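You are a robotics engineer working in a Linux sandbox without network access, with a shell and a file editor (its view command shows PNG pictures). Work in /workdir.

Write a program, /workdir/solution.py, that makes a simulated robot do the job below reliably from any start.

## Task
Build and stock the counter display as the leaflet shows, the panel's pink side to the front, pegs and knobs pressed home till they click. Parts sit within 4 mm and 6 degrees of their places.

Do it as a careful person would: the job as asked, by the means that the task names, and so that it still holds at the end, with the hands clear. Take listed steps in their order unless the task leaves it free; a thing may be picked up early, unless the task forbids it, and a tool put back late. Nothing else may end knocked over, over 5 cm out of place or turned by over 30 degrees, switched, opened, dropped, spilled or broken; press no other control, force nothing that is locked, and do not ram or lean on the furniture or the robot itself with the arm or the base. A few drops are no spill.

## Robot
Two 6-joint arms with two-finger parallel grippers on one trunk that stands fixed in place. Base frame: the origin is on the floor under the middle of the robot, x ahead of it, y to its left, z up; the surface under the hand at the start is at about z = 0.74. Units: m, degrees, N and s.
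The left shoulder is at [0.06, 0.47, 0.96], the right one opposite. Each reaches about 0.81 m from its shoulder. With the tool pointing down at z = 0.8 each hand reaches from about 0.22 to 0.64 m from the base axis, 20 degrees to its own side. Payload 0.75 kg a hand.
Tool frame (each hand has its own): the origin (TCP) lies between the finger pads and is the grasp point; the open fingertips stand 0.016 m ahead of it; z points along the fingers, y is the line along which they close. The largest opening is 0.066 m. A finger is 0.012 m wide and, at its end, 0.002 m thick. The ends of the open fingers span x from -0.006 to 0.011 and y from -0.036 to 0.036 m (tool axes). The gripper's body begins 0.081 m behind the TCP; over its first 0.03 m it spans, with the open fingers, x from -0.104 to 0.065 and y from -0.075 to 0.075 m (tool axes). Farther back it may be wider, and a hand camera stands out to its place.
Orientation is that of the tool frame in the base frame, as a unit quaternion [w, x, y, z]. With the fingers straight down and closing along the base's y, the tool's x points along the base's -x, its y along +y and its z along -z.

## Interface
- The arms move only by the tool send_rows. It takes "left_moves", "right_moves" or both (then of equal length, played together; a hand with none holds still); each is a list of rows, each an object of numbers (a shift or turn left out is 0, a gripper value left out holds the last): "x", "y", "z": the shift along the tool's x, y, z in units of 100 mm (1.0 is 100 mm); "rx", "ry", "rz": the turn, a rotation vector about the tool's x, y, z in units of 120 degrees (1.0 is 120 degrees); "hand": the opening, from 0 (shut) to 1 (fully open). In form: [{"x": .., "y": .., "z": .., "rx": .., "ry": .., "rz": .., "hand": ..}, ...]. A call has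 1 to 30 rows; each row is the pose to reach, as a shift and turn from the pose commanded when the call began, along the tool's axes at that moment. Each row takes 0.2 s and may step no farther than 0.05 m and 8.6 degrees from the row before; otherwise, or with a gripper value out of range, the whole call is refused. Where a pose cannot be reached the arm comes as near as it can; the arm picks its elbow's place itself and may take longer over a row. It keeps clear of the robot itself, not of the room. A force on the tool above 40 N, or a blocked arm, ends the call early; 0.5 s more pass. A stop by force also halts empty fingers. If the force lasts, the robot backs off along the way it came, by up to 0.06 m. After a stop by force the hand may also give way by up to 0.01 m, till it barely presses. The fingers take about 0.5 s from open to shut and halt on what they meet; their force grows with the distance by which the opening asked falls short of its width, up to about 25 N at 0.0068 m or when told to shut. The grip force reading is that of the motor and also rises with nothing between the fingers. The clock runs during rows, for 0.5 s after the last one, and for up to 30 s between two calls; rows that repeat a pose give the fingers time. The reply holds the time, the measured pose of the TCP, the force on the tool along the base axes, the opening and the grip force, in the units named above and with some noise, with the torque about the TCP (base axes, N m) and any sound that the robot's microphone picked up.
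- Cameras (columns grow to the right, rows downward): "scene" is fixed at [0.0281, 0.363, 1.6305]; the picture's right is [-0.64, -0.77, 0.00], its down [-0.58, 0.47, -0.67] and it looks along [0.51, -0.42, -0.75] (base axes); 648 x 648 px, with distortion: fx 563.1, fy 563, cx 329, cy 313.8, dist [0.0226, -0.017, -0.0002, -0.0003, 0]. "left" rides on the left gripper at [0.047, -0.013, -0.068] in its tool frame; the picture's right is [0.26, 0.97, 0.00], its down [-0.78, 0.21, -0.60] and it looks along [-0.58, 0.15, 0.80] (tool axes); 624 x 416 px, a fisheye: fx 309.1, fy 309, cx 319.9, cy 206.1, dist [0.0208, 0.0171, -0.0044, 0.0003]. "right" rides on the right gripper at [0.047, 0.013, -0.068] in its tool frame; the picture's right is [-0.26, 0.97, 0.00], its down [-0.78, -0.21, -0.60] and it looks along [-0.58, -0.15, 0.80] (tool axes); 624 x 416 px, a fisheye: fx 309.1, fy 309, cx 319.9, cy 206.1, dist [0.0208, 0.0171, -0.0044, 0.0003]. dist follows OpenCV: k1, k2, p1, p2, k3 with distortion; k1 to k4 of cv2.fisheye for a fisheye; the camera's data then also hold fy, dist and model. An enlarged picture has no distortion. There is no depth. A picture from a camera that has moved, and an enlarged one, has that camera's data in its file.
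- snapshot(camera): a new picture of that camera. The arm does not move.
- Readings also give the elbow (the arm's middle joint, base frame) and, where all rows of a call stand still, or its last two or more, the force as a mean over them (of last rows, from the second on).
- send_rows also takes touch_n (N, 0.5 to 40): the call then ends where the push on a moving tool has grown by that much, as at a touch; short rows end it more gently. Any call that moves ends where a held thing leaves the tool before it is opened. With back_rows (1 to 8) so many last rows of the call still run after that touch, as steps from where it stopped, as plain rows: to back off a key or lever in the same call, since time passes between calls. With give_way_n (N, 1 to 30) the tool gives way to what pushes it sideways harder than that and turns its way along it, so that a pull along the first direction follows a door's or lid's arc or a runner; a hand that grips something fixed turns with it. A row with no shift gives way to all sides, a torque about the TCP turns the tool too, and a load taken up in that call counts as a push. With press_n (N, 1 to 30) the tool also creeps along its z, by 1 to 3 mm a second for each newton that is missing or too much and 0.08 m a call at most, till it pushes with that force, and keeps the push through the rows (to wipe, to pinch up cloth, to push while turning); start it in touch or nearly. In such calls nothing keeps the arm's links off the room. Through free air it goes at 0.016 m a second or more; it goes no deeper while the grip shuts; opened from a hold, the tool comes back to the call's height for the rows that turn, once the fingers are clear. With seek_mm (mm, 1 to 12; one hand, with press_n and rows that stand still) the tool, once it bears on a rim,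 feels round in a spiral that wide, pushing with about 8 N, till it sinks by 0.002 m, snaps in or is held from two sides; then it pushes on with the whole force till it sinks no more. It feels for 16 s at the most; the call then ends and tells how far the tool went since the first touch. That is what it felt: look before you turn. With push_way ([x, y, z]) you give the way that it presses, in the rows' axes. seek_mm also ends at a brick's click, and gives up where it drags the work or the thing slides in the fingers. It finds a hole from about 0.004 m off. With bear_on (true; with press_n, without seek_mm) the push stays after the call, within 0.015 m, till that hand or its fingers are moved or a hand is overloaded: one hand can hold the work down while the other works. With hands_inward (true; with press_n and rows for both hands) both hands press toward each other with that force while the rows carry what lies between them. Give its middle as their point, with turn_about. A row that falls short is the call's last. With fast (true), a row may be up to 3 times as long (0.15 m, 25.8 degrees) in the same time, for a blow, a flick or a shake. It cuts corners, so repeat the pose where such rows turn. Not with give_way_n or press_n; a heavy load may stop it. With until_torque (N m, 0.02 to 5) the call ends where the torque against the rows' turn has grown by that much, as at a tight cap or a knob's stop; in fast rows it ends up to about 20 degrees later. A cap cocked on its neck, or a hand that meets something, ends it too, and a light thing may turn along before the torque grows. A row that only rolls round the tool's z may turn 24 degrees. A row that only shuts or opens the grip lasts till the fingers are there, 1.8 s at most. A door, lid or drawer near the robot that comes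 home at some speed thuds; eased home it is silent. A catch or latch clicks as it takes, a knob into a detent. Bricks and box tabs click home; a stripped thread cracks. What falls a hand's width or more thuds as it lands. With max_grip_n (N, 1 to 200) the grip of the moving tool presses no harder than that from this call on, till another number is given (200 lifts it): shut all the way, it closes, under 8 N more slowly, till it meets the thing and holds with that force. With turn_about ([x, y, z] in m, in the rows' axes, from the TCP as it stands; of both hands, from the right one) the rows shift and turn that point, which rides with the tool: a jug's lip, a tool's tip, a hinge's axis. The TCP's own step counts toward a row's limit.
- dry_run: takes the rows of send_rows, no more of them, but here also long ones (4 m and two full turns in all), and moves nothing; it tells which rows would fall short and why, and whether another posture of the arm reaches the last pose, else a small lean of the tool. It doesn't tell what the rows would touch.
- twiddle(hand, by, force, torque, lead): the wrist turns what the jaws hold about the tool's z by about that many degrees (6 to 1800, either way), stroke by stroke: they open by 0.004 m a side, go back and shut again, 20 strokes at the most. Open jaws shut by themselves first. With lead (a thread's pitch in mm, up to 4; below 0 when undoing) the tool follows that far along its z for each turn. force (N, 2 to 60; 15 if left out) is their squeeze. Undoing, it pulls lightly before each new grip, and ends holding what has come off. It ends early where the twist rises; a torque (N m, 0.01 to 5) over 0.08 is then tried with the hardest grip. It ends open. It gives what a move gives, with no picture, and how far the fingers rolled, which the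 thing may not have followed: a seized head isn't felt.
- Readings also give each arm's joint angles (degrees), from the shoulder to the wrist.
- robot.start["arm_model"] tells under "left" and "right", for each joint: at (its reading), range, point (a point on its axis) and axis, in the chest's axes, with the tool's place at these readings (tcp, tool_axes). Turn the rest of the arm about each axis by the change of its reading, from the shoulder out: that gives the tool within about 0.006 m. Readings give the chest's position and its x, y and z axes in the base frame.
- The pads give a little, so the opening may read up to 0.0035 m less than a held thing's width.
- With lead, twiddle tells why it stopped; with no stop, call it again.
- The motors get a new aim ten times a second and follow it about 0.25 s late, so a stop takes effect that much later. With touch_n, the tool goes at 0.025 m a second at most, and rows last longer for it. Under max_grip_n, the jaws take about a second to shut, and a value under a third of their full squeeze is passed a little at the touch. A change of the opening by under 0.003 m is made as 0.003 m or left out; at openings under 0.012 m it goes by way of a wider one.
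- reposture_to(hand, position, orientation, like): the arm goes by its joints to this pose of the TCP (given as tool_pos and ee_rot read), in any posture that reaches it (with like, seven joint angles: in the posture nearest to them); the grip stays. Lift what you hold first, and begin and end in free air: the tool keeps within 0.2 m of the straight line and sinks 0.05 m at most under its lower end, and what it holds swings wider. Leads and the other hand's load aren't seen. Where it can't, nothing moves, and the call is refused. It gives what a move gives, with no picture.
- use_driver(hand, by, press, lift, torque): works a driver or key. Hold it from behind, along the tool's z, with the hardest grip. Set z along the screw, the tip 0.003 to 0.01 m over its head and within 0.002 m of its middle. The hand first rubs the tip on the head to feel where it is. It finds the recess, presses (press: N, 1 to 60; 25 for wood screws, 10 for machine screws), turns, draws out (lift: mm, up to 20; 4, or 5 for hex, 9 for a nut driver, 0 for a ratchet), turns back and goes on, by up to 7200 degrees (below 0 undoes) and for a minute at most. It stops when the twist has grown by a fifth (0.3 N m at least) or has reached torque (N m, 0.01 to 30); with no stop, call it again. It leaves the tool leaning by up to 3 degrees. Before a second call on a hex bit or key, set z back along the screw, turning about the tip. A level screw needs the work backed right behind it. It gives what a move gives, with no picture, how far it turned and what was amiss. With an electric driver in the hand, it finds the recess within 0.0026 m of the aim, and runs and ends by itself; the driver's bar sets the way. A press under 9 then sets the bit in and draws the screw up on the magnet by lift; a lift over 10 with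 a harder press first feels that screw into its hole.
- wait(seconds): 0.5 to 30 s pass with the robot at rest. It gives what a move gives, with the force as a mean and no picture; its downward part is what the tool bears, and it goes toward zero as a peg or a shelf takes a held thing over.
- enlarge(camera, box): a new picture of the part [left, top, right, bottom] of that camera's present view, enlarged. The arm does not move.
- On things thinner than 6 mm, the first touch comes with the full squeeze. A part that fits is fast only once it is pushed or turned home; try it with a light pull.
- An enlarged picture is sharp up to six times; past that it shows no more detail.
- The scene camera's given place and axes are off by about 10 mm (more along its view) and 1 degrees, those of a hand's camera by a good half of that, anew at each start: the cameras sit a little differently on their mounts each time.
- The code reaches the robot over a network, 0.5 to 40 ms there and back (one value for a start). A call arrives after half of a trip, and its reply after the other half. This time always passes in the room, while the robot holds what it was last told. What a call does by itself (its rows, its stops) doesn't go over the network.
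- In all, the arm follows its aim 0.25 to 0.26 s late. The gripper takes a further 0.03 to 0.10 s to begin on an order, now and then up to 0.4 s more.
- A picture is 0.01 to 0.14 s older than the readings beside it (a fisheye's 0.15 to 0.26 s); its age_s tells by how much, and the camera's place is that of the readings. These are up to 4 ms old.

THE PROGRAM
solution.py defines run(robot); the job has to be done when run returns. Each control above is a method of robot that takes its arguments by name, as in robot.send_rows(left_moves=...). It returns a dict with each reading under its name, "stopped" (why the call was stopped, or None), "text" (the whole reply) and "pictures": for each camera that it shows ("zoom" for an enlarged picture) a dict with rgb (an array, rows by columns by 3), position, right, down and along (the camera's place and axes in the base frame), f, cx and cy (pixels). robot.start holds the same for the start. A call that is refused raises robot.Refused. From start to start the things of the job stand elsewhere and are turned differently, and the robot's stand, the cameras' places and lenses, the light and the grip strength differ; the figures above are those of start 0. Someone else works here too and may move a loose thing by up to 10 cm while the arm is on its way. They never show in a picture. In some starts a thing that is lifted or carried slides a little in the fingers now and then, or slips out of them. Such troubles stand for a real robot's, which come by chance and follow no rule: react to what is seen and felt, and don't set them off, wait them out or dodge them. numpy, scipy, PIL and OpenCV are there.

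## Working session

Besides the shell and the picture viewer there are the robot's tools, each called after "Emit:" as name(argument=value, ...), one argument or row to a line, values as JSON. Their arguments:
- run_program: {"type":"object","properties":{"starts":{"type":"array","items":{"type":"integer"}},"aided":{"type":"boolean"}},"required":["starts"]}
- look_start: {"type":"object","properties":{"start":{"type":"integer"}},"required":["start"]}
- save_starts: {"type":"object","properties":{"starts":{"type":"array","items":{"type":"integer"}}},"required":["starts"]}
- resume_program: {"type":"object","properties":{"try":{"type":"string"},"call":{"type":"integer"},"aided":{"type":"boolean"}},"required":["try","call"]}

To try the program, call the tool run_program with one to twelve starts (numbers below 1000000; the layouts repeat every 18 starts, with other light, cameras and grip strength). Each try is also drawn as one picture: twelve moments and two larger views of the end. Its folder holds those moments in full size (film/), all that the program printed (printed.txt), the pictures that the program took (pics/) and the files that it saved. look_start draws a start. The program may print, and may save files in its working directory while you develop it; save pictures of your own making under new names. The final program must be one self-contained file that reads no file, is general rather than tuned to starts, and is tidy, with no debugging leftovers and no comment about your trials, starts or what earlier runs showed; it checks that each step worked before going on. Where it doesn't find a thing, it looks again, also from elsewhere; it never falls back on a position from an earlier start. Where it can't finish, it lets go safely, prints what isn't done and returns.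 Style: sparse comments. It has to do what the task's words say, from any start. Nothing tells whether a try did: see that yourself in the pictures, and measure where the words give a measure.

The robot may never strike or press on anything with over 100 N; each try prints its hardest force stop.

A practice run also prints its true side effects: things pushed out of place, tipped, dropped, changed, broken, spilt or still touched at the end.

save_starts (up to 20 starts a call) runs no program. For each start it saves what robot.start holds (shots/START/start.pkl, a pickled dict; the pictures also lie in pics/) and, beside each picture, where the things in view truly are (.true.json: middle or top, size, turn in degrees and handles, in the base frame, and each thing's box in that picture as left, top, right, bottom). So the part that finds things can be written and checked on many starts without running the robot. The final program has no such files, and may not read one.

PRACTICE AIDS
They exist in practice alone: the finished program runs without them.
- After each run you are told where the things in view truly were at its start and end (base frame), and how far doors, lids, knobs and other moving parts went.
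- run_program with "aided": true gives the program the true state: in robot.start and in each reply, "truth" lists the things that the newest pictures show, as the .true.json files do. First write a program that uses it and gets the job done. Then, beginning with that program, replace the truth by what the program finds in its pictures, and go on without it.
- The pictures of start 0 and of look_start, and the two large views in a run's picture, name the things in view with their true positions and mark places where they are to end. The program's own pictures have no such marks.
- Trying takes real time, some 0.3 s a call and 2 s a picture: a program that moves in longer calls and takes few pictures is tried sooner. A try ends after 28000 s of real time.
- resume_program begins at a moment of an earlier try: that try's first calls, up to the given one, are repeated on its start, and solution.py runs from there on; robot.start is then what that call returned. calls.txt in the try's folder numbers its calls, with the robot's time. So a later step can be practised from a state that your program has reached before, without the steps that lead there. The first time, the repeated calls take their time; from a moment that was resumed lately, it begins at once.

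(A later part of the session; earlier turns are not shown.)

```bash
cd /workdir && sed -n 60,75p src/03_vision.py; grep -rn "\.rays(" dev/*.py | head -3; for f in src/*.py; do awk -v f=$f 'length>120 && $0 !~ /print\("(  >|LEG|GRASP)/ {print f":"NR": "$0}' $f; done
```

```text
        side = np.maximum(norm(points[..., :2]), 1e-12)
        depth = points[..., 2]
        radius = np.minimum(np.arctan2(side, depth), 1.6) if self.fisheye else side / np.maximum(depth, 1e-4)
        return points[..., :2] * (self._bend(radius) / side)[..., None] * self.focal + self.middle

    def rays(self, pixels):
        flat = (np.asarray(pixels, float) - self.middle) / self.focal
        bent = np.maximum(norm(flat), 1e-12)
        radius = bent
        for _ in range(5):
            radius = radius * bent / self._bend(radius)
        angle = radius if self.fisheye else np.arctan(radius)
        return np.concatenate([flat * (np.sin(angle) / bent)[..., None], np.cos(angle)[..., None]], -1)

    def shows(self, pixels, border=3):
        inside = ((pixels >= border) & (pixels <= [self.width - 1 - border, self.height - 1 - border])).all(-1)
dev/k2.py:11:    m=v.like('pink')>.5;n,lab,st,ce=cv2.connectedComponentsWithStats(m.astype(np.uint8));k=1+np.argmin(norm(ce[1:]-v.width/2)+1e4*(st[1:,4]<2000));ray=v.rays(ce[k]);c=apply(cam,ray*v.focal[0]*.0133/np.sqrt(st[k,4]/np.pi)/ray[2]**1.5)
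dev/k3.py:13:    m=v.like('pink')>.5;n,lab,st,ce=cv2.connectedComponentsWithStats(m.astype(np.uint8));k=1+np.argmin(norm(ce[1:]-v.width/2)+1e4*(st[1:,4]<2000));ray=v.rays(ce[k]);c=apply(cam,ray*v.focal[0]*.0133/np.sqrt(st[k,4]/np.pi)/ray[2]**1.5)
dev/kn.py:8:    m=v.like('pink')>.5;yy,xx=np.nonzero(m);ray=v.rays([xx.mean(),yy.mean()]);c=apply(cam,ray*v.focal[0]*.0133/np.sqrt(m.sum()/np.pi)/ray[2]**1.5)
src/01_math.py:219:         marks = [(radius * spokes + z * Z) * MM, np.cross(Z, spokes)] + [unit(a * spokes + b * Z) for a, b in (first, second)]
src/02_parts.py:31:         shape.block([(x, s * y, z) for x in (8, 15.9) for y, z in ((11, 0), (4.6, 0), (3, -3.7), (3, foot), (11, foot))])
src/02_parts.py:105:         left, right = np.interp(z, (-64, -52, -14, 16), (-22, -29, -11.8, -1.1)), np.interp(z, (-64, -52, -35, 16), (22, 33, 21, 8.7))
src/03_vision.py:131:         slope = np.stack([self.view.project(apply(place, point + 1e-5 * e)) - self.pixels for e in np.eye(3)], -1) / 1e-5
src/06_motion.py:103:             drawn = ends[0] + RNG.uniform(0, 1, 6) * (ends[1] - ends[0]) + RNG.normal(size=6) * 0.3 - (0, 0.3, 0.1, 0, 0, 0)
src/06_motion.py:115:             a, b = (way[k] + share * (way[k + 1] - way[k]) for k, share in ((i, RNG.choice((0, 0, 0.5))), (j, RNG.choice((1, 1, 0.5)))))
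src/06_motion.py:116:             shorter = [corner for corner, _ in itertools.groupby(map(tuple, np.round(way[:i + 1] + [a, b] + way[j + 1:], 9)))]
src/06_motion.py:161:         forces = np.broadcast_to(np.zeros(3) if force is None else force, (len(path), np.shape(force)[-1] if np.ndim(force) else 3))
src/08_finding.py:11: LYING = {"post": ((4, 0, -100), 90, 11.5, (215, 23), (0, 90, 180, 270)), "peg": ((0, 0, -22), 85.6, 7.9, (58, 11), (90,)),
src/08_finding.py:120:             guesses = [[standing(x, y, 0.955, yaw + half) @ pose(-TENON_X * MM * X) for x, y in ends] for half in (0, np.pi)]
src/08_finding.py:131:         if self.identify(self.cards, [[standing(x, y, 0.812, yaw) for _, x, y, _ in found]], level(2, 2, 1.5, 1.0), shots):
src/08_finding.py:279:         axes = [spin(2, yaw) @ spin(1, tilt * DEG) for tilt, count in KNOB_RESTS for yaw in np.arange(count) * 2 * np.pi / count]
src/08_finding.py:288:                 if self.identify([knob], [[pose(knob.position, axis)] for axis in axes], variances(1.5, np.array([9, 9, 0])), shots):
src/08_finding.py:299:         for _ in self.views_round(arm, np.r_[body.position[:2], (body.position[2] + TABLE) / 2], 1.2, 0.2, 0.32, [body]):
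src/09_handling.py:160:                 self.ease(arm, shifted(start, (gone + 0.007) * along + rocks[stuck]), 0.003, min(1 + 2 * stuck, 11) * along, 0)
src/10_base.py:85:         chart = self.gaps(flat, 0.0, [self.base, *self.tubs, *self.knobs, *self.mounted()], floor=-1).reshape(len(MAP_X), -1)
src/10_base.py:153:         places = places[np.argsort(norm(places - body.position) + 0.3 * (cdist(places, before_pegs).min(1) < 0.07))[:48:6]]
src/10_base.py:168:                 arm, grasp, k = choose(body, grasps, steepness(body, grasps), opening, 0.045 * Z, targets, 0.04 * Z, held)
src/10_base.py:228:             way = np.array([np.interp(np.arange(0, len(leg) + 0.1, 0.5), range(len(way)), column) for column in way.T]).T
src/10_base.py:230:             wrench = np.hstack(drag_wrench(np.diff(way, axis=0), (places @ held - places)[:, :3, 3])) - [0, 0, 1.5, 0, 0, 0]
src/11_mating.py:123:         arm.load.loosen(variances(np.array([1, 0.3, 1]) * shift, np.array([0.6, 1, 0.4]) * twist), arm.tool.pose @ pose(TIP))
src/11_mating.py:244:         spare = spares[np.argmax(np.r_[self.clearance(arm, joints[:-1], 0.02, alone=True) > 0.005, True])] if fit.spare else 0
src/11_mating.py:277:         ramps = [np.linspace(hand.refine(hand.joints, hand.command), hand.rest(q), int(push / 5) + 2) for hand, q in hands]
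src/12_build.py:214:         self.panel.put(foot @ pose(PANEL_HEIGHT * MM * Z), variances(np.array([1, 0.4, 0.2]), np.array([0.5, 0.1, 0.2])),
src/12_build.py:244:         arm = self.fetch(fit, *grasps, 0.024, 0.010, 0.03, 0.02, variances(np.array([1.5, 0.7, 2.5]), np.array([0.7, 2, 0])), 0.04,
src/12_build.py:282:                 return self.fetch(fit, grasps, steepness(part, grasps), opening, thickness, 0.045, 0.03, variances(2, 0), 0.04)
```

```bash
cd /workdir && sed -n 40,288p src/01_math.py
```

```text
    return v / np.maximum(np.linalg.norm(v, axis=-1, keepdims=True), 1e-12)


def norm(v):
    return np.linalg.norm(v, axis=-1)


def rot(vector):
    return Rotation.from_rotvec(vector).as_matrix()


def rotvec(matrix):
    return Rotation.from_matrix(matrix).as_rotvec()


def pose(position=(0, 0, 0), rotation=np.eye(3)):
    m = np.zeros(np.broadcast_shapes(np.shape(position)[:-1], np.shape(rotation)[:-2]) + (4, 4))
    m[..., :3, :3], m[..., :3, 3], m[..., 3, 3] = rotation, position, 1
    return m


def turn(vector):
    return pose(rotation=rot(vector))


def spin(axis, angles):
    """Rotation matrices about one of the coordinate axes."""
    i, j = (axis + 1) % 3, (axis + 2) % 3
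    m = np.zeros(np.shape(angles) + (3, 3))
    m[..., axis, axis] = 1
    m[..., i, i] = m[..., j, j] = np.cos(angles)
    m[..., j, i], m[..., i, j] = np.sin(angles), -np.sin(angles)
    return m


def inv(m):
    back = np.swapaxes(m[..., :3, :3], -1, -2)
    return pose(-(back @ m[..., :3, 3:])[..., 0], back)


def apply(m, points):
    if np.ndim(points) == 1:
        return m[..., :3, :3] @ np.asarray(points) + m[..., :3, 3]
    return np.asarray(points) @ np.swapaxes(m[..., :3, :3], -1, -2) + m[..., None, :3, 3]


def nudge(twist):
    return pose(twist[:3], rot(twist[3:]))


def offset(a, b):
    """The shift and turn, in a's axes, that lead from pose a to pose b."""
    d = inv(a) @ b
    return np.r_[d[:3, 3], rotvec(d[:3, :3])]


def shifted(m, shift):
    return pose(shift) @ m


def adjoint(m):
    """Carries a twist from the frame m to the frame in which m is given."""
    r = m[:3, :3]
    return np.block([[r, np.cross(m[:3, 3], r.T).T], [np.zeros((3, 3)), r]])


def frame(position, z, y):
    z = unit(z)
    y = unit(y - z * (y * z).sum(-1, keepdims=True))
    return pose(position, np.stack(np.broadcast_arrays(np.cross(y, z), y, z), -1))


def between(a, b, shares):
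    """Poses on the straight way from a to b."""
    shares = np.asarray(shares, float)[:, None]
    return pose(a[:3, 3] + shares * (b - a)[:3, 3], a[:3, :3] @ rot(shares * offset(a, b)[3:]))


def alignment(a, b):
    """The smallest rotation that takes direction a to direction b."""
    return rot(unit(np.cross(a, b) + 1e-9 * np.cross(a, (0.3, 0.5, 0.8))) * angle_between(a, b))


def grid(*axes):
    return np.stack(np.meshgrid(*axes, indexing="ij"), -1).reshape(-1, len(axes))


def variances(shift, twist):
    """A covariance from spreads in mm and degrees."""
    return np.diag(np.r_[np.ones(3) * shift * MM, np.ones(3) * twist * DEG] ** 2)


def heading(angle):
    return np.stack([np.cos(angle), np.sin(angle), np.zeros(np.shape(angle))], -1)


def bearing(v):
    return np.arctan2(v[..., 1], v[..., 0])


def wrap(angle):
    return (angle + np.pi) % (2 * np.pi) - np.pi


def angle_between(a, b):
    return np.arccos(np.clip((unit(a) * unit(b)).sum(-1), -1, 1))


def aim(position, azimuth, tilt, roll=0.0):
    """A tool pose that points down, leaned by tilt towards azimuth and rolled about itself."""
    return pose(position, spin(2, azimuth) @ spin(1, np.pi - tilt) @ spin(2, roll))


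# ---------------------------------------------------------------- shapes

class Solid:
    """A convex piece, kept as half spaces."""

    def __init__(self, corners):
        self.corners = np.asarray(corners, float)
        planes = ConvexHull(self.corners).equations
        self.planes = planes[np.unique(planes.round(6), axis=0, return_index=True)[1]]
        self.centre = (self.corners.min(0) + self.corners.max(0)) / 2
        self.radius = norm(self.corners - self.centre).max()

    def distance(self, points):
        return (points @ self.planes[:, :3].T + self.planes[:, 3]).max(-1)

    def blocks(self, points, eye):
        """Whether the piece lies between each point and the eye."""
        way = eye - points
        along = np.clip(((self.centre - points) * way).sum(1) / (way * way).sum(1), 0, 1)
        near = norm(points + along[:, None] * way - self.centre) < self.radius
        height = points[near] @ self.planes[:, :3].T + self.planes[:, 3]
        slope = way[near] @ self.planes[:, :3].T
        t = -height / np.where(abs(slope) < 1e-12, 1e-12, slope)
        enter = np.where(slope <= -1e-12, t, 0).max(1, initial=0)
        leave = np.where(slope > -1e-12, t, 1).min(1, initial=1)
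        near[near] = enter < leave
        return near


class Shape:
    """A part's solids, and the edges and round outlines by which a picture shows it. Sizes in mm."""

    def __init__(self, colour, spacing=1.0, roughness=0.12):
        self.colour, self.spacing, self.roughness = colour, spacing * MM, roughness * MM
        self.shiny = colour == "steel"  # its rim mirrors the room, so only abrupt changes count as its edges
        self.solids, self.rods, self.creases = [], [], []
        self.marks = np.zeros((0, 4, 3))  # point, tangent and the normals of the two faces
        self.groups = np.zeros(0, int)

    def _add(self, marks):
        self.marks = np.concatenate([self.marks, marks])
        self.groups = np.r_[self.groups, np.full(len(marks), self.groups.max(initial=-1) + 1)]
        return self

    def edge(self, a, b, first, second):
        a, b = np.array(a) * MM, np.array(b) * MM
        n = max(2, int(norm(b - a) / self.spacing))
        return self._add(np.array([[a + (b - a) * (i + 0.5) / n, unit(b - a), unit(first), unit(second)]
                                   for i in range(n)]))

    def block(self, corners, edges=True):
        solid = Solid(np.array(corners) * MM)
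        self.solids.append(solid)
        on = abs(solid.corners @ solid.planes[:, :3].T + solid.planes[:, 3]) < 1e-7
        for i, j in itertools.combinations(range(len(solid.planes)), 2):
            ends = solid.corners[on[:, i] & on[:, j]] / MM
            if edges and len(ends) == 2:
                self.edge(*ends, solid.planes[i, :3], solid.planes[j, :3])
        return self

    def box(self, xs, ys, zs, edges=True):
        return self.block(list(itertools.product(xs, ys, zs)), edges)

    def arcs(self, radius, z, first, second):
        """Marks on a circle round the z axis; the faces' normals are given by their radial and axial parts."""
        spokes = ring_of(Z, max(16, int(2 * np.pi * radius * MM / self.spacing)))
        marks = [(radius * spokes + z * Z) * MM, np.cross(Z, spokes)] + [unit(a * spokes + b * Z) for a, b in (first, second)]
        return np.array_split(np.stack(marks, 1), 4)

    def hole(self, centre, face, radius, chamfer=0.0):
        """The rim of a round hole in a face."""
        turned = alignment(Z, face)
        for marks in self.arcs(radius, 0, (-chamfer, 1), (-1, 0)):
            self._add(marks @ turned.T + np.outer((1, 0, 0, 0), centre) * MM)
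        return self

    def lathe(self, *profile, sharp=(), joints=()):
        """A convex piece turned round the z axis, from (radius, z) points that rise. The sharp ones of them
        show as edges, the joints with other pieces never, and the others where they are on the outline."""
        profile = np.array(profile, float)
        self.solids.append(Solid([(r * s + z * Z) * MM for r, z in profile for s in ring_of(Z, 12)]))
        self.rods += [np.r_[a, b] * MM for a, b in zip(profile, profile[1:])]
        normals = [(0, -1), *np.diff(profile, axis=0)[:, ::-1] * [1, -1], (0, 1)]
        for k, (radius, z) in enumerate(profile):
            for marks in self.arcs(radius, z, normals[k], normals[k + 1]) if radius and k not in joints else ():
                self._add(marks) if k in sharp else self.creases.append(marks)
        return self

    def distance(self, points):
        return np.min([s.distance(points) for s in self.solids], axis=0)

    def radius(self):
        return max(solid.radius for solid in self.solids)

    def beads(self):
        """Small spheres (x, y, z, radius) that stand in for the shape while it is carried."""
        beads = []
        for solid in self.solids:
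            on = abs(solid.corners @ solid.planes[:, :3].T + solid.planes[:, 3]) < 1e-7
            for i, j in itertools.combinations(range(len(on)), 2):
                a, b = solid.corners[[i, j]]
                if (on[i] & on[j]).sum() > 1:
                    beads += [np.r_[c, 0] for c in np.linspace(a, b, int(norm(b - a) / 0.012) + 2)]
        beads = np.array(beads)
        return beads[np.unique((beads / 0.004).round(), axis=0, return_index=True)[1]]

    def joined(self):
        """Drops the edges that lie in a joint between two pieces; holes are added after this."""
        point, _, first, second = self.marks.transpose(1, 0, 2)
        keep = (self.distance(point + 2e-4 * (first - 0.3 * second)) > 0) & \
               (self.distance(point + 2e-4 * (second - 0.3 * first)) > 0)
        self.marks, self.groups = self.marks[keep], self.groups[keep]
        return self

    def outline(self, eye):
        """Edge marks and their groups as seen from eye, round outlines included."""
        extra = [marks[((marks[:, 2:] * (eye - marks[:, :1])).sum(-1) > 0).sum(1) == 1] for marks in self.creases]
        for r0, z0, r1, z1 in self.rods:
            taper = (r0 - r1) / (z1 - z0)
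            cosine = (r0 - (eye[2] - z0) * taper) / max(norm(eye[:2]), 1e-9)
            for side in (-1, 1) if abs(cosine) < 0.95 else ():
                spoke = heading(bearing(eye) + side * np.arccos(cosine))
                a, b = r0 * spoke + z0 * Z, r1 * spoke + z1 * Z
                n = max(2, int(norm(b - a) / self.spacing))
                normal, lean = unit(spoke + taper * Z), 1e-3 * unit(eye - a)
                extra.append(np.array([[a + (b - a) * (i + 0.5) / n, unit(b - a), normal + lean, normal - lean]
                                       for i in range(n)]))
        groups = [np.full(len(marks), 1000 + k) for k, marks in enumerate(extra)]
        return np.concatenate([self.marks] + extra), np.concatenate([self.groups] + groups)


def ring_of(axis, n):
    a = unit(np.cross(axis, X if abs(axis[0]) < 0.8 else Y))
    angles = (np.arange(n) * 2 * np.pi / n)[:, None]
    return a * np.cos(angles) + np.cross(axis, a) * np.sin(angles)
```

```bash
cd /workdir && cat src/02_parts.py; sed -n 1,59p src/03_vision.py; sed -n 76,228p src/03_vision.py
```

```text
# ---------------------------------------------------------------- the parts (mm)

BASE_HEIGHT, SOCKET_U, SOCKET_V = 34.0, 142.0, 48.0
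WELLS, WELL_V, WELL_DEPTH = (-75.0, 0.0, 75.0), -40.0, 12.0
POST_HEIGHT, TENON_X, TENON_LENGTH = 185.0, 4.0, 26.0
PANEL_HEIGHT, HEADER_HEIGHT = 132.0, 50.0
HOLES, HOLE_DROP = (-93.0, -31.0, 31.0, 93.0), 18.0
CARD_HOLE, CARD_OUT, CARD_SAG = 13.0, 25.0, 2.5
STUB, PEG_LENGTH, TUB_HEIGHT = 7.5, 53.0, 42.0
KNOB_FLAT, DOWEL = 11.5, 10.0


def base_shape():
    """x runs along the base, y to its rear; the origin is the middle of its top."""
    shape = Shape("white", 2.0).box((-165, 165), (-75, 75), (-BASE_HEIGHT, 0))
    for u in (-SOCKET_U, SOCKET_U):
        for a, b in ((X, Y), (Y, -X), (-X, -Y), (-Y, X)):
            middle = np.array([u, SOCKET_V, 0]) + 8.2 * a
            shape.edge(middle - 8.0 * b, middle + 8.0 * b, Z, -a)
    for u in WELLS:
        shape.hole((u, WELL_V, 0), Z, 22.2)
    return shape


def post_shape():
    """x is the way the groove opens; the origin is the foot of the dowel."""
    foot = -POST_HEIGHT
    shape = Shape("wood", 1.5).box((-8, 8), (-11, 11), (foot, 0))
    for s in (-1, 1):
        shape.block([(x, s * y, z) for x in (8, 15.9) for y, z in ((11, 0), (4.6, 0), (3, -3.7), (3, foot), (11, foot))])
    shape.block([(TENON_X + a * half, b * half, foot - drop) for a, b in grid((-1, 1), (-1, 1))
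                 for half, drop in ((8, 0), (8, TENON_LENGTH - 3), (6.5, TENON_LENGTH))])
    return shape.joined().lathe((2.8, 0), (2.8, 8), (1.55, 10), sharp=(2,), joints=(0,))


def panel_shape():
    """x runs along the panel, y to its rear; the origin is the middle of its top edge."""
    shape = Shape("pink", 1.5).box((-136.5, 136.5), (-2.5, 2.5), (-PANEL_HEIGHT, 0))
    for u in HOLES:
        shape.hole((u, -2.5, -HOLE_DROP), -Y, 4.2).hole((u, 2.5, -HOLE_DROP), Y, 4.2)
    return shape


def header_shape():
    return Shape("white", 2.0).box((-136.5, 136.5), (-2.5, 2.5), (-HEADER_HEIGHT, 0))


def peg_shape():
    """z runs towards the stub; the origin is the face of the collar that meets the panel."""
    shape = Shape("steel", 0.7, 0.17).lathe((9.5, -3), (9.5, 0), sharp=(0, 1))
    shape.lathe((5, -43), (5, -3), joints=(0, 1)).lathe((3.7, 0), (3.7, 5.7), (2.7, STUB), joints=(0,))
    return shape.lathe((2.6, -52.3), (6, -47.5), (6, -45.4), (5, -43), sharp=(0,), joints=(3,))


def card_shape(colour):
    """y runs to the card's back; the origin is the middle of its hole."""
    shape = Shape(colour, 1.0).box((-24, 24), (-1, 1), (CARD_HOLE - 82, CARD_HOLE))
    shape.box((-29, 29), (-5.3, 5.3), (CARD_HOLE - 72, CARD_HOLE - 42), edges=False).joined()
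    return shape.hole((0, -1, 0), -Y, 7.5).hole((0, 1, 0), Y, 7.5)


def knob_shape():
    """The origin is its middle, and the hole opens towards -z."""
    profile = np.array([(11.1, 0), (14, 4), (13.4, 15.6), (8, 21.7), (0, 25)]) - (0, KNOB_FLAT)
    return Shape("pink", 0.8, 0.22).lathe(*profile).hole((0, 0, 0.6 - KNOB_FLAT), -Z, 3.8)


def ball_shape():
    """Stands in for a knob while it isn't known which way up that lies."""
    angles = np.linspace(0, np.pi, 11)
    return Shape("pink", 1.5, 0.8).lathe(*(13.2 * np.column_stack([np.sin(angles), -np.cos(angles)])).round(3))


def tub_shape(colour):
    """The origin is the middle of the lid's top."""
    shape = Shape(colour, 1.0).lathe((21, -9), (21, 0), sharp=(0, 1))
    shape.solids.append(Solid([(z * Z + 20 * s) * MM for z in (-42, -9) for s in ring_of(Z, 12)]))
    return shape


def rack_shape(half_length, half_width, height):
    """A block that is screwed down by a tab at each end."""
    shape = Shape("wood").box((-half_length, half_length), (-half_width, half_width), (0, height), False)
    return shape.box((-half_length - 24, half_length + 24), (-11, 11), (0, 6), False)


def fingers_shape(width):
    """The fingers' outline as the hand's own camera sees it, in the tool frame."""
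    shape = Shape("finger", 0.8)
    corners = np.array([(13.5, 12.0, -8), (8.7, 1.5, 16), (8.7, 0, 16), (-1.1, -0.15, 15.65), (-11.8, 2.8, -14)])
    front, back, inner, outer = (1, 0, 0.35), (-1, 0, 0.33), (0, -1, -0.08), (0, 1, 0.3)
    for side in (-1, 1):
        flip = np.array([1, side, 1])
        line = (corners + Y * width / MM / 2) * flip
        for i, (first, second) in enumerate(((front, outer), (front, Z), (inner, Z), (inner, back))):
            shape.edge(line[i], line[i + 1], flip * first, flip * second)
    return shape


def finger_beads():
    """Spheres that fill one finger, whose tip's inner face lies at y = 0."""
    beads = []
    for z in (15, 12, 8.5, 4, -1.5, -8, -16, -26, -38, -50, -64):
        left, right = np.interp(z, (-64, -52, -14, 16), (-22, -29, -11.8, -1.1)), np.interp(z, (-64, -52, -35, 16), (22, 33, 21, 8.7))
        inner, outer = 0.094 * (16 - z), np.interp(z, (-64, -40, -8, 16), (28, 24, 12, 1.5))
        radius = (outer - inner) / 2
        count = int((right - left) / max(1.6 * radius, 3.5)) + 1
        beads += [(x, inner + radius, z, radius) for x in np.linspace(left + radius, right - radius, count)]
    return np.array(beads) * MM


def palm_beads(side):
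    """Spheres that fill the gripper's body, both cameras and the wrist."""
    beads = [(x, y, -84, 15) for x in (-8, 5) for y in np.linspace(-64, 64, 9)]
    beads += [(x, 0, -110, 27) for x in (-18, 0)] + [(-52, 0, -122, 17), (26, 0, -94, 14)]
    beads += [(x, y, z, 15) for x, z in ((-72, -123), (-78, -108), (-93, -115), (-94, -105)) for y in (-10, 10)]
    beads += [(55, -15 * side, -77, 13), (38, -10 * side, -84, 9), (0, 0, -150, 40), (0, 0, -195, 36)]
    return np.array(beads) * MM

# ---------------------------------------------------------------- pictures

TABLE_COLOUR = np.array([0.795, 1.0, 0.835])
COLOURS = {  # hue and its half width, then the ranges of saturation and brightness
    "pink": (338, 15, 0.22, 0.85, 0.15, 9), "red": (357, 9, 0.55, 9, 0.15, 9),
    "orange": (27, 17, 0.33, 9, 0.35, 9), "wood": (34, 17, 0.27, 0.70, 0.10, 9),
    "yellow": (50, 11, 0.62, 9, 0.20, 9), "green": (106, 19, 0.36, 9, 0.25, 9),
    "blue": (208, 17, 0.45, 9, 0.15, 9), "purple": (268, 22, 0.38, 9, 0.12, 9),
    "pale wood": (34, 24, 0.10, 0.70, 0.10, 9), "white": (0, 999, -9, 0.13, 0.42, 9),
    "steel": (0, 999, -9, 0.13, 0.22, 9), "black": (0, 999, -9, 0.16, -9, 9), "finger": (0, 999, -9, 9, -9, 0.26)}


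def likeness(hsv, colour):
    hue, width, s0, s1, v0, v1 = COLOURS[colour]
    h, s, v = hsv[..., 0], hsv[..., 1], hsv[..., 2]
    margins = ((width - abs((h - hue + 180) % 360 - 180)) / 8, (s - s0) / 0.08, (s1 - s) / 0.08,
               (v - v0) / 0.1, (v1 - v) / 0.1)
    return np.clip(0.5 + np.min(margins, axis=0), 0, 1)


def camera_pose(picture):
    u, _, v = np.linalg.svd(np.column_stack([picture["right"], picture["down"], picture["along"]]))
    return pose(picture["position"], u @ v)


class View:
    """One picture with its lens; points and rays are in the camera's own axes."""

    def __init__(self, picture, gain=1.0):
        self.rgb = np.minimum(picture["rgb"] * (gain / 255), np.min(gain)).astype(np.float32)
        self.height, self.width = self.rgb.shape[:2]
        self.focal = np.array([picture["f"], picture.get("fy", picture["f"])])
        self.middle = np.array([picture["cx"], picture["cy"]])
        self.fisheye = picture.get("model") == "fisheye"
        self.dist = np.asarray(picture.get("dist", np.zeros(4)), float)
        self.hsv = cv2.cvtColor(cv2.GaussianBlur(self.rgb, (0, 0), 0.8), cv2.COLOR_RGB2HSV)
        self.colour = self.likeness = None

    def reduced(self, factor):
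        """The same view with pixels that are larger by the factor."""
        if factor < 1.2:
            return self
        small = copy.copy(self)
        small.rgb = cv2.resize(self.rgb, None, fx=1 / factor, fy=1 / factor, interpolation=cv2.INTER_AREA)
        small.height, small.width = small.rgb.shape[:2]
        small.focal, small.middle = self.focal / factor, (self.middle + 0.5) / factor - 0.5
        small.hsv, small.colour = cv2.cvtColor(small.rgb, cv2.COLOR_RGB2HSV), None
        return small

    def _bend(self, radius):
        k = self.dist
        if self.fisheye:
            t2 = radius ** 2
            return radius * (1 + t2 * (k[0] + t2 * (k[1] + t2 * (k[2] + t2 * k[3]))))
        r2 = np.minimum(radius ** 2, 2.5)
        return radius * (1 + r2 * (k[0] + r2 * k[1]))

    def project(self, points):
        return inside & (norm(pixels - self.middle) < 1.08 * self.focal[0]) if self.fisheye else inside

    def like(self, colour):
        if colour != self.colour:
            self.colour, self.likeness = colour, likeness(self.hsv, colour).astype(np.float32)
        return self.likeness

    def layers(self, colour, shiny, levels, window):
        """Likeness, its slope and the colour slope's tensor in a window, at blurs that double with the level."""
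        image = np.dstack([self.like(colour)[window], np.sqrt(self.rgb[window])])
        for _ in range(levels + 1):
            blurred = cv2.GaussianBlur(image, (0, 0), 1.0)
            if shiny:
                blurred[..., 1:] = 2 * (blurred - cv2.GaussianBlur(image, (0, 0), 2.0))[..., 1:]
            gx, gy = (cv2.Sobel(blurred, cv2.CV_32F, *order) * 0.375 for order in ((1, 0), (0, 1)))
            tensor = [np.einsum("ijk,ijk->ij", a[..., 1:], b[..., 1:]) for a, b in ((gx, gx), (gx, gy), (gy, gy))]
            yield np.dstack([cv2.dilate(blurred[..., 0], np.ones((3, 3))), gx[..., 0], gy[..., 0]] + tensor)
            image = cv2.pyrDown(image)

    def sample(self, image, pixels):
        pixels = pixels.astype(np.float32)
        return cv2.remap(image, pixels[..., 0], pixels[..., 1], cv2.INTER_LINEAR, borderMode=cv2.BORDER_REPLICATE)


class Sight:
    """The edges of a shape that a view should show, if the shape lies at `place` before the camera."""

    def __init__(self, view, shape, place, hidden, most=420):
        self.view, self.shape = view, shape
        eye = inv(place)[:3, 3]
        marks, groups = shape.outline(eye)
        to_eye = unit(eye - marks[:, 0])
        facing = (marks[:, 2:] * to_eye[:, None]).sum(-1) > 0
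        pixels = view.project(apply(place, marks[:, 0]))
        keep = np.flatnonzero(facing.any(1) & view.shows(pixels) & (norm(np.cross(marks[:, 1], to_eye)) > 0.15))
        step = 3.0
        while True:
            cells = np.column_stack([groups[keep], pixels[keep] // step])
            keep = keep[np.unique(cells, axis=0, return_index=True)[1]]
            if len(keep) <= 1.5 * most:
                break
            step *= 1.5
        lifted = marks[keep, 0] + 4e-4 * unit(marks[keep, 2] + marks[keep, 3])
        covered = hidden(apply(place, lifted))
        for solid in shape.solids:
            covered |= solid.blocks(lifted, eye)
        keep = keep[~covered]
        self.marks, self.groups, self.border = marks[keep], groups[keep], ~facing[keep].all(1)
        self.index = keep
        self.move(place)

    def move(self, place):
        """Pixels, outward normals and how the pixels follow a twist of the shape."""
        point, tangent, first, second = self.marks.transpose(1, 0, 2)
        self.pixels = self.view.project(apply(place, point))
        slope = np.stack([self.view.project(apply(place, point + 1e-5 * e)) - self.pixels for e in np.eye(3)], -1) / 1e-5
        self.along = unit((slope @ tangent[..., None])[..., 0])
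        self.normals = self.along[:, ::-1] * [1, -1]
        outward = (slope @ (first + second)[..., None])[..., 0]
        self.normals *= np.where((outward * self.normals).sum(1) < 0, -1, 1)[:, None]
        self.follow = np.concatenate([slope, np.cross(point[:, None], slope)], -1)
        self.across = (self.normals[:, None] @ self.follow)[:, 0]

    def search(self, spread, by_colour):
        """The twist, of those that `spread` allows, that best lays the edges on the picture."""
        values, vectors = np.linalg.eigh(spread)
        root = vectors * np.sqrt(np.maximum(values, 1e-14))
        some = RNG.permutation(len(self.pixels))[:170]
        follow, across = self.follow[some] @ root, self.across[some] @ root
        nx, ny = self.normals[some].T
        weights = np.array([0 * nx, -nx * self.border[some], -ny * self.border[some]], np.float32).T
        squares = np.array([nx * nx, 2 * nx * ny, ny * ny], np.float32).T
        scatter = 1.3 * np.sqrt((across ** 2).sum(1).mean())
        if scatter < 1.5:
            return np.zeros(6)
        guesses = np.vstack([np.zeros(6), 1.3 * RNG.normal(size=(1400, 6))])
        level = int(np.clip(np.log2(max(scatter, 1) / 2.2), 0, 5))
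        low = np.maximum(self.pixels.min(0) - 4 * scatter - 8, 0).astype(int)
        high = (self.pixels.max(0) + 4 * scatter + 8).astype(int)
        shiny = self.shape.shiny
        pyramid = list(self.view.layers(self.shape.colour, shiny, level, np.s_[low[1]:high[1], low[0]:high[0]]))
        for level in [level] + [k for k in range(level, -1, -1) for _ in range(2)]:
            layers = pyramid[level]
            moved = (guesses @ follow.reshape(-1, 6).T).reshape(len(guesses), -1, 2)
            at = np.rint((self.pixels[some] - low + moved) / 2 ** level).astype(int)
            got = layers[np.clip(at[..., 1], 0, layers.shape[0] - 1), np.clip(at[..., 0], 0, layers.shape[1] - 1)]
            sharp = np.maximum((got[..., 3:] * squares).sum(-1), 0)
            sharp *= sharp / (got[..., 3] + got[..., 5] + 1e-6)
            score = by_colour * (level > 1 or not shiny) * np.clip((got[..., :3] * weights).sum(-1), -0.3, 0.8) \
                + np.maximum(0.3 + 0.7 * got[..., 0], shiny) * np.sqrt(sharp) / (np.sqrt(sharp) + 0.07)
            best = guesses[np.argsort(0.003 * (guesses ** 2).sum(1) - score.mean(1))[:24]]
            blur = np.linalg.inv(np.eye(6) * 3 + across.T @ across / len(some) * 6 / (1.1 * 2 ** level) ** 2)
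            noise = RNG.multivariate_normal(np.zeros(6), blur + 0.15 * np.cov(best.T), 600, method="eigh")
            guesses = np.vstack([best, best[RNG.integers(0, 24, 600)] + noise])
        return root @ best[0]

    def measure(self, reach):
        """For each mark, how far the nearest clear edge lies along its normal, and how clear it is."""
        steps = np.arange(-reach - 1.5, reach + 1.6, 0.5)
        line = self.pixels[:, None] + steps[:, None] * self.normals[:, None]
        colour = np.mean([self.view.sample(self.view.rgb, line + k * self.along[:, None]) for k in (-1.5, 0, 1.5)], 0)
        change = colour[:, 4:] - colour[:, :-4]
        abrupt = 2 * (unit(change) * (change - cv2.GaussianBlur(change, (0, 1), 4.0))).sum(-1).clip(0)
        contrast = (abrupt if self.shape.shiny else norm(change)) / (0.25 + colour.mean((1, 2)))[:, None]
        peak = (contrast[:, 1:-1] >= contrast[:, :-2]) & (contrast[:, 1:-1] > contrast[:, 2:])
        steps = steps[3:-3]
        pick = np.argmax(peak * np.sqrt(contrast[:, 1:-1]) * np.exp(-0.5 * (steps / reach) ** 2), axis=1)
        rows = np.arange(len(pick))
        a, b, c = (contrast[rows, pick + k] for k in range(3))
        found = steps[pick] + 0.25 * np.clip((c - a) / (2 * b - a - c + 1e-9), -1, 1)
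        sides = self.pixels[:, None] + (found[:, None] + [-4, -2, 2])[..., None] * self.normals[:, None]
        own = self.view.sample(self.view.like(self.shape.colour), sides)
        own = np.maximum(own[:, :2].max(1), own[:, 2] * ~self.border).clip(0.7 * self.shape.shiny)
        return found, peak[rows, pick] * np.clip((b - 0.035) / 0.09, 0, 1) * (0.25 + 0.75 * own)


def match(view, shape, place, spread, hidden):
    """Fits a shape to a view. Gives the evidence on its twist (matrix, vector), the share of its
    edges that the picture bears out, and their number."""
    sight, best = Sight(view, shape, place, hidden), None
    for by_colour in (0.7, 0.0) * (1 + shape.shiny) if len(sight.pixels) >= 12 else ():
        found = polish(view, shape, place, spread, hidden, sight.search(spread, by_colour))
        if found and (not best or found[2] > best[2] + 0.05 * (not shape.shiny)):
            best = found
        if not best or not 0.3 < best[2] < 0.75 + 0.1 * shape.shiny:
            break
    return best


def polish(view, shape, place, spread, hidden, twist):
    sight = Sight(view, shape, place @ nudge(twist), hidden)
    if len(sight.pixels) < 12:
        return None
    _, group, counts = np.unique(sight.groups, return_inverse=True, return_counts=True)
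    variance = (0.35 ** 2 + (0.1 * MM * norm(sight.across[:, :3])) ** 2) * (1 + counts[group] / 4)
    halo = 0.0  # bright things look a little larger
    for reach, scale in ((4, 2.0), (3, 1.2), (2, 0.8), (2, 0.6)):
        found, clear = sight.measure(reach)
        rows = np.column_stack([sight.across, sight.border])
        wanted = found + sight.across @ twist
        for _ in range(3):
            miss = wanted - rows @ np.r_[twist, halo]
            weight = clear / (1 + (miss / scale) ** 2) ** 1.5 / variance
            h, g = rows.T @ (rows * weight[:, None]), rows.T @ (weight * wanted)
            h[6, 6] += 1 / 0.3 ** 2
            info, pull = h[:6, :6] - np.outer(h[6, :6], h[6, :6]) / h[6, 6], g[:6] - h[6, :6] * g[6] / h[6, 6]
            twist = spread @ np.linalg.solve(np.eye(6) + info @ spread, pull)
            halo = (g[6] - h[6, :6] @ twist) / h[6, 6]
        sight.move(place @ nudge(twist))
    good = np.minimum(2 * clear, 1) * (abs(miss) < 1.2)
    sight.good = good
    return info, pull, good.mean(), good.sum(), twist, sight
```

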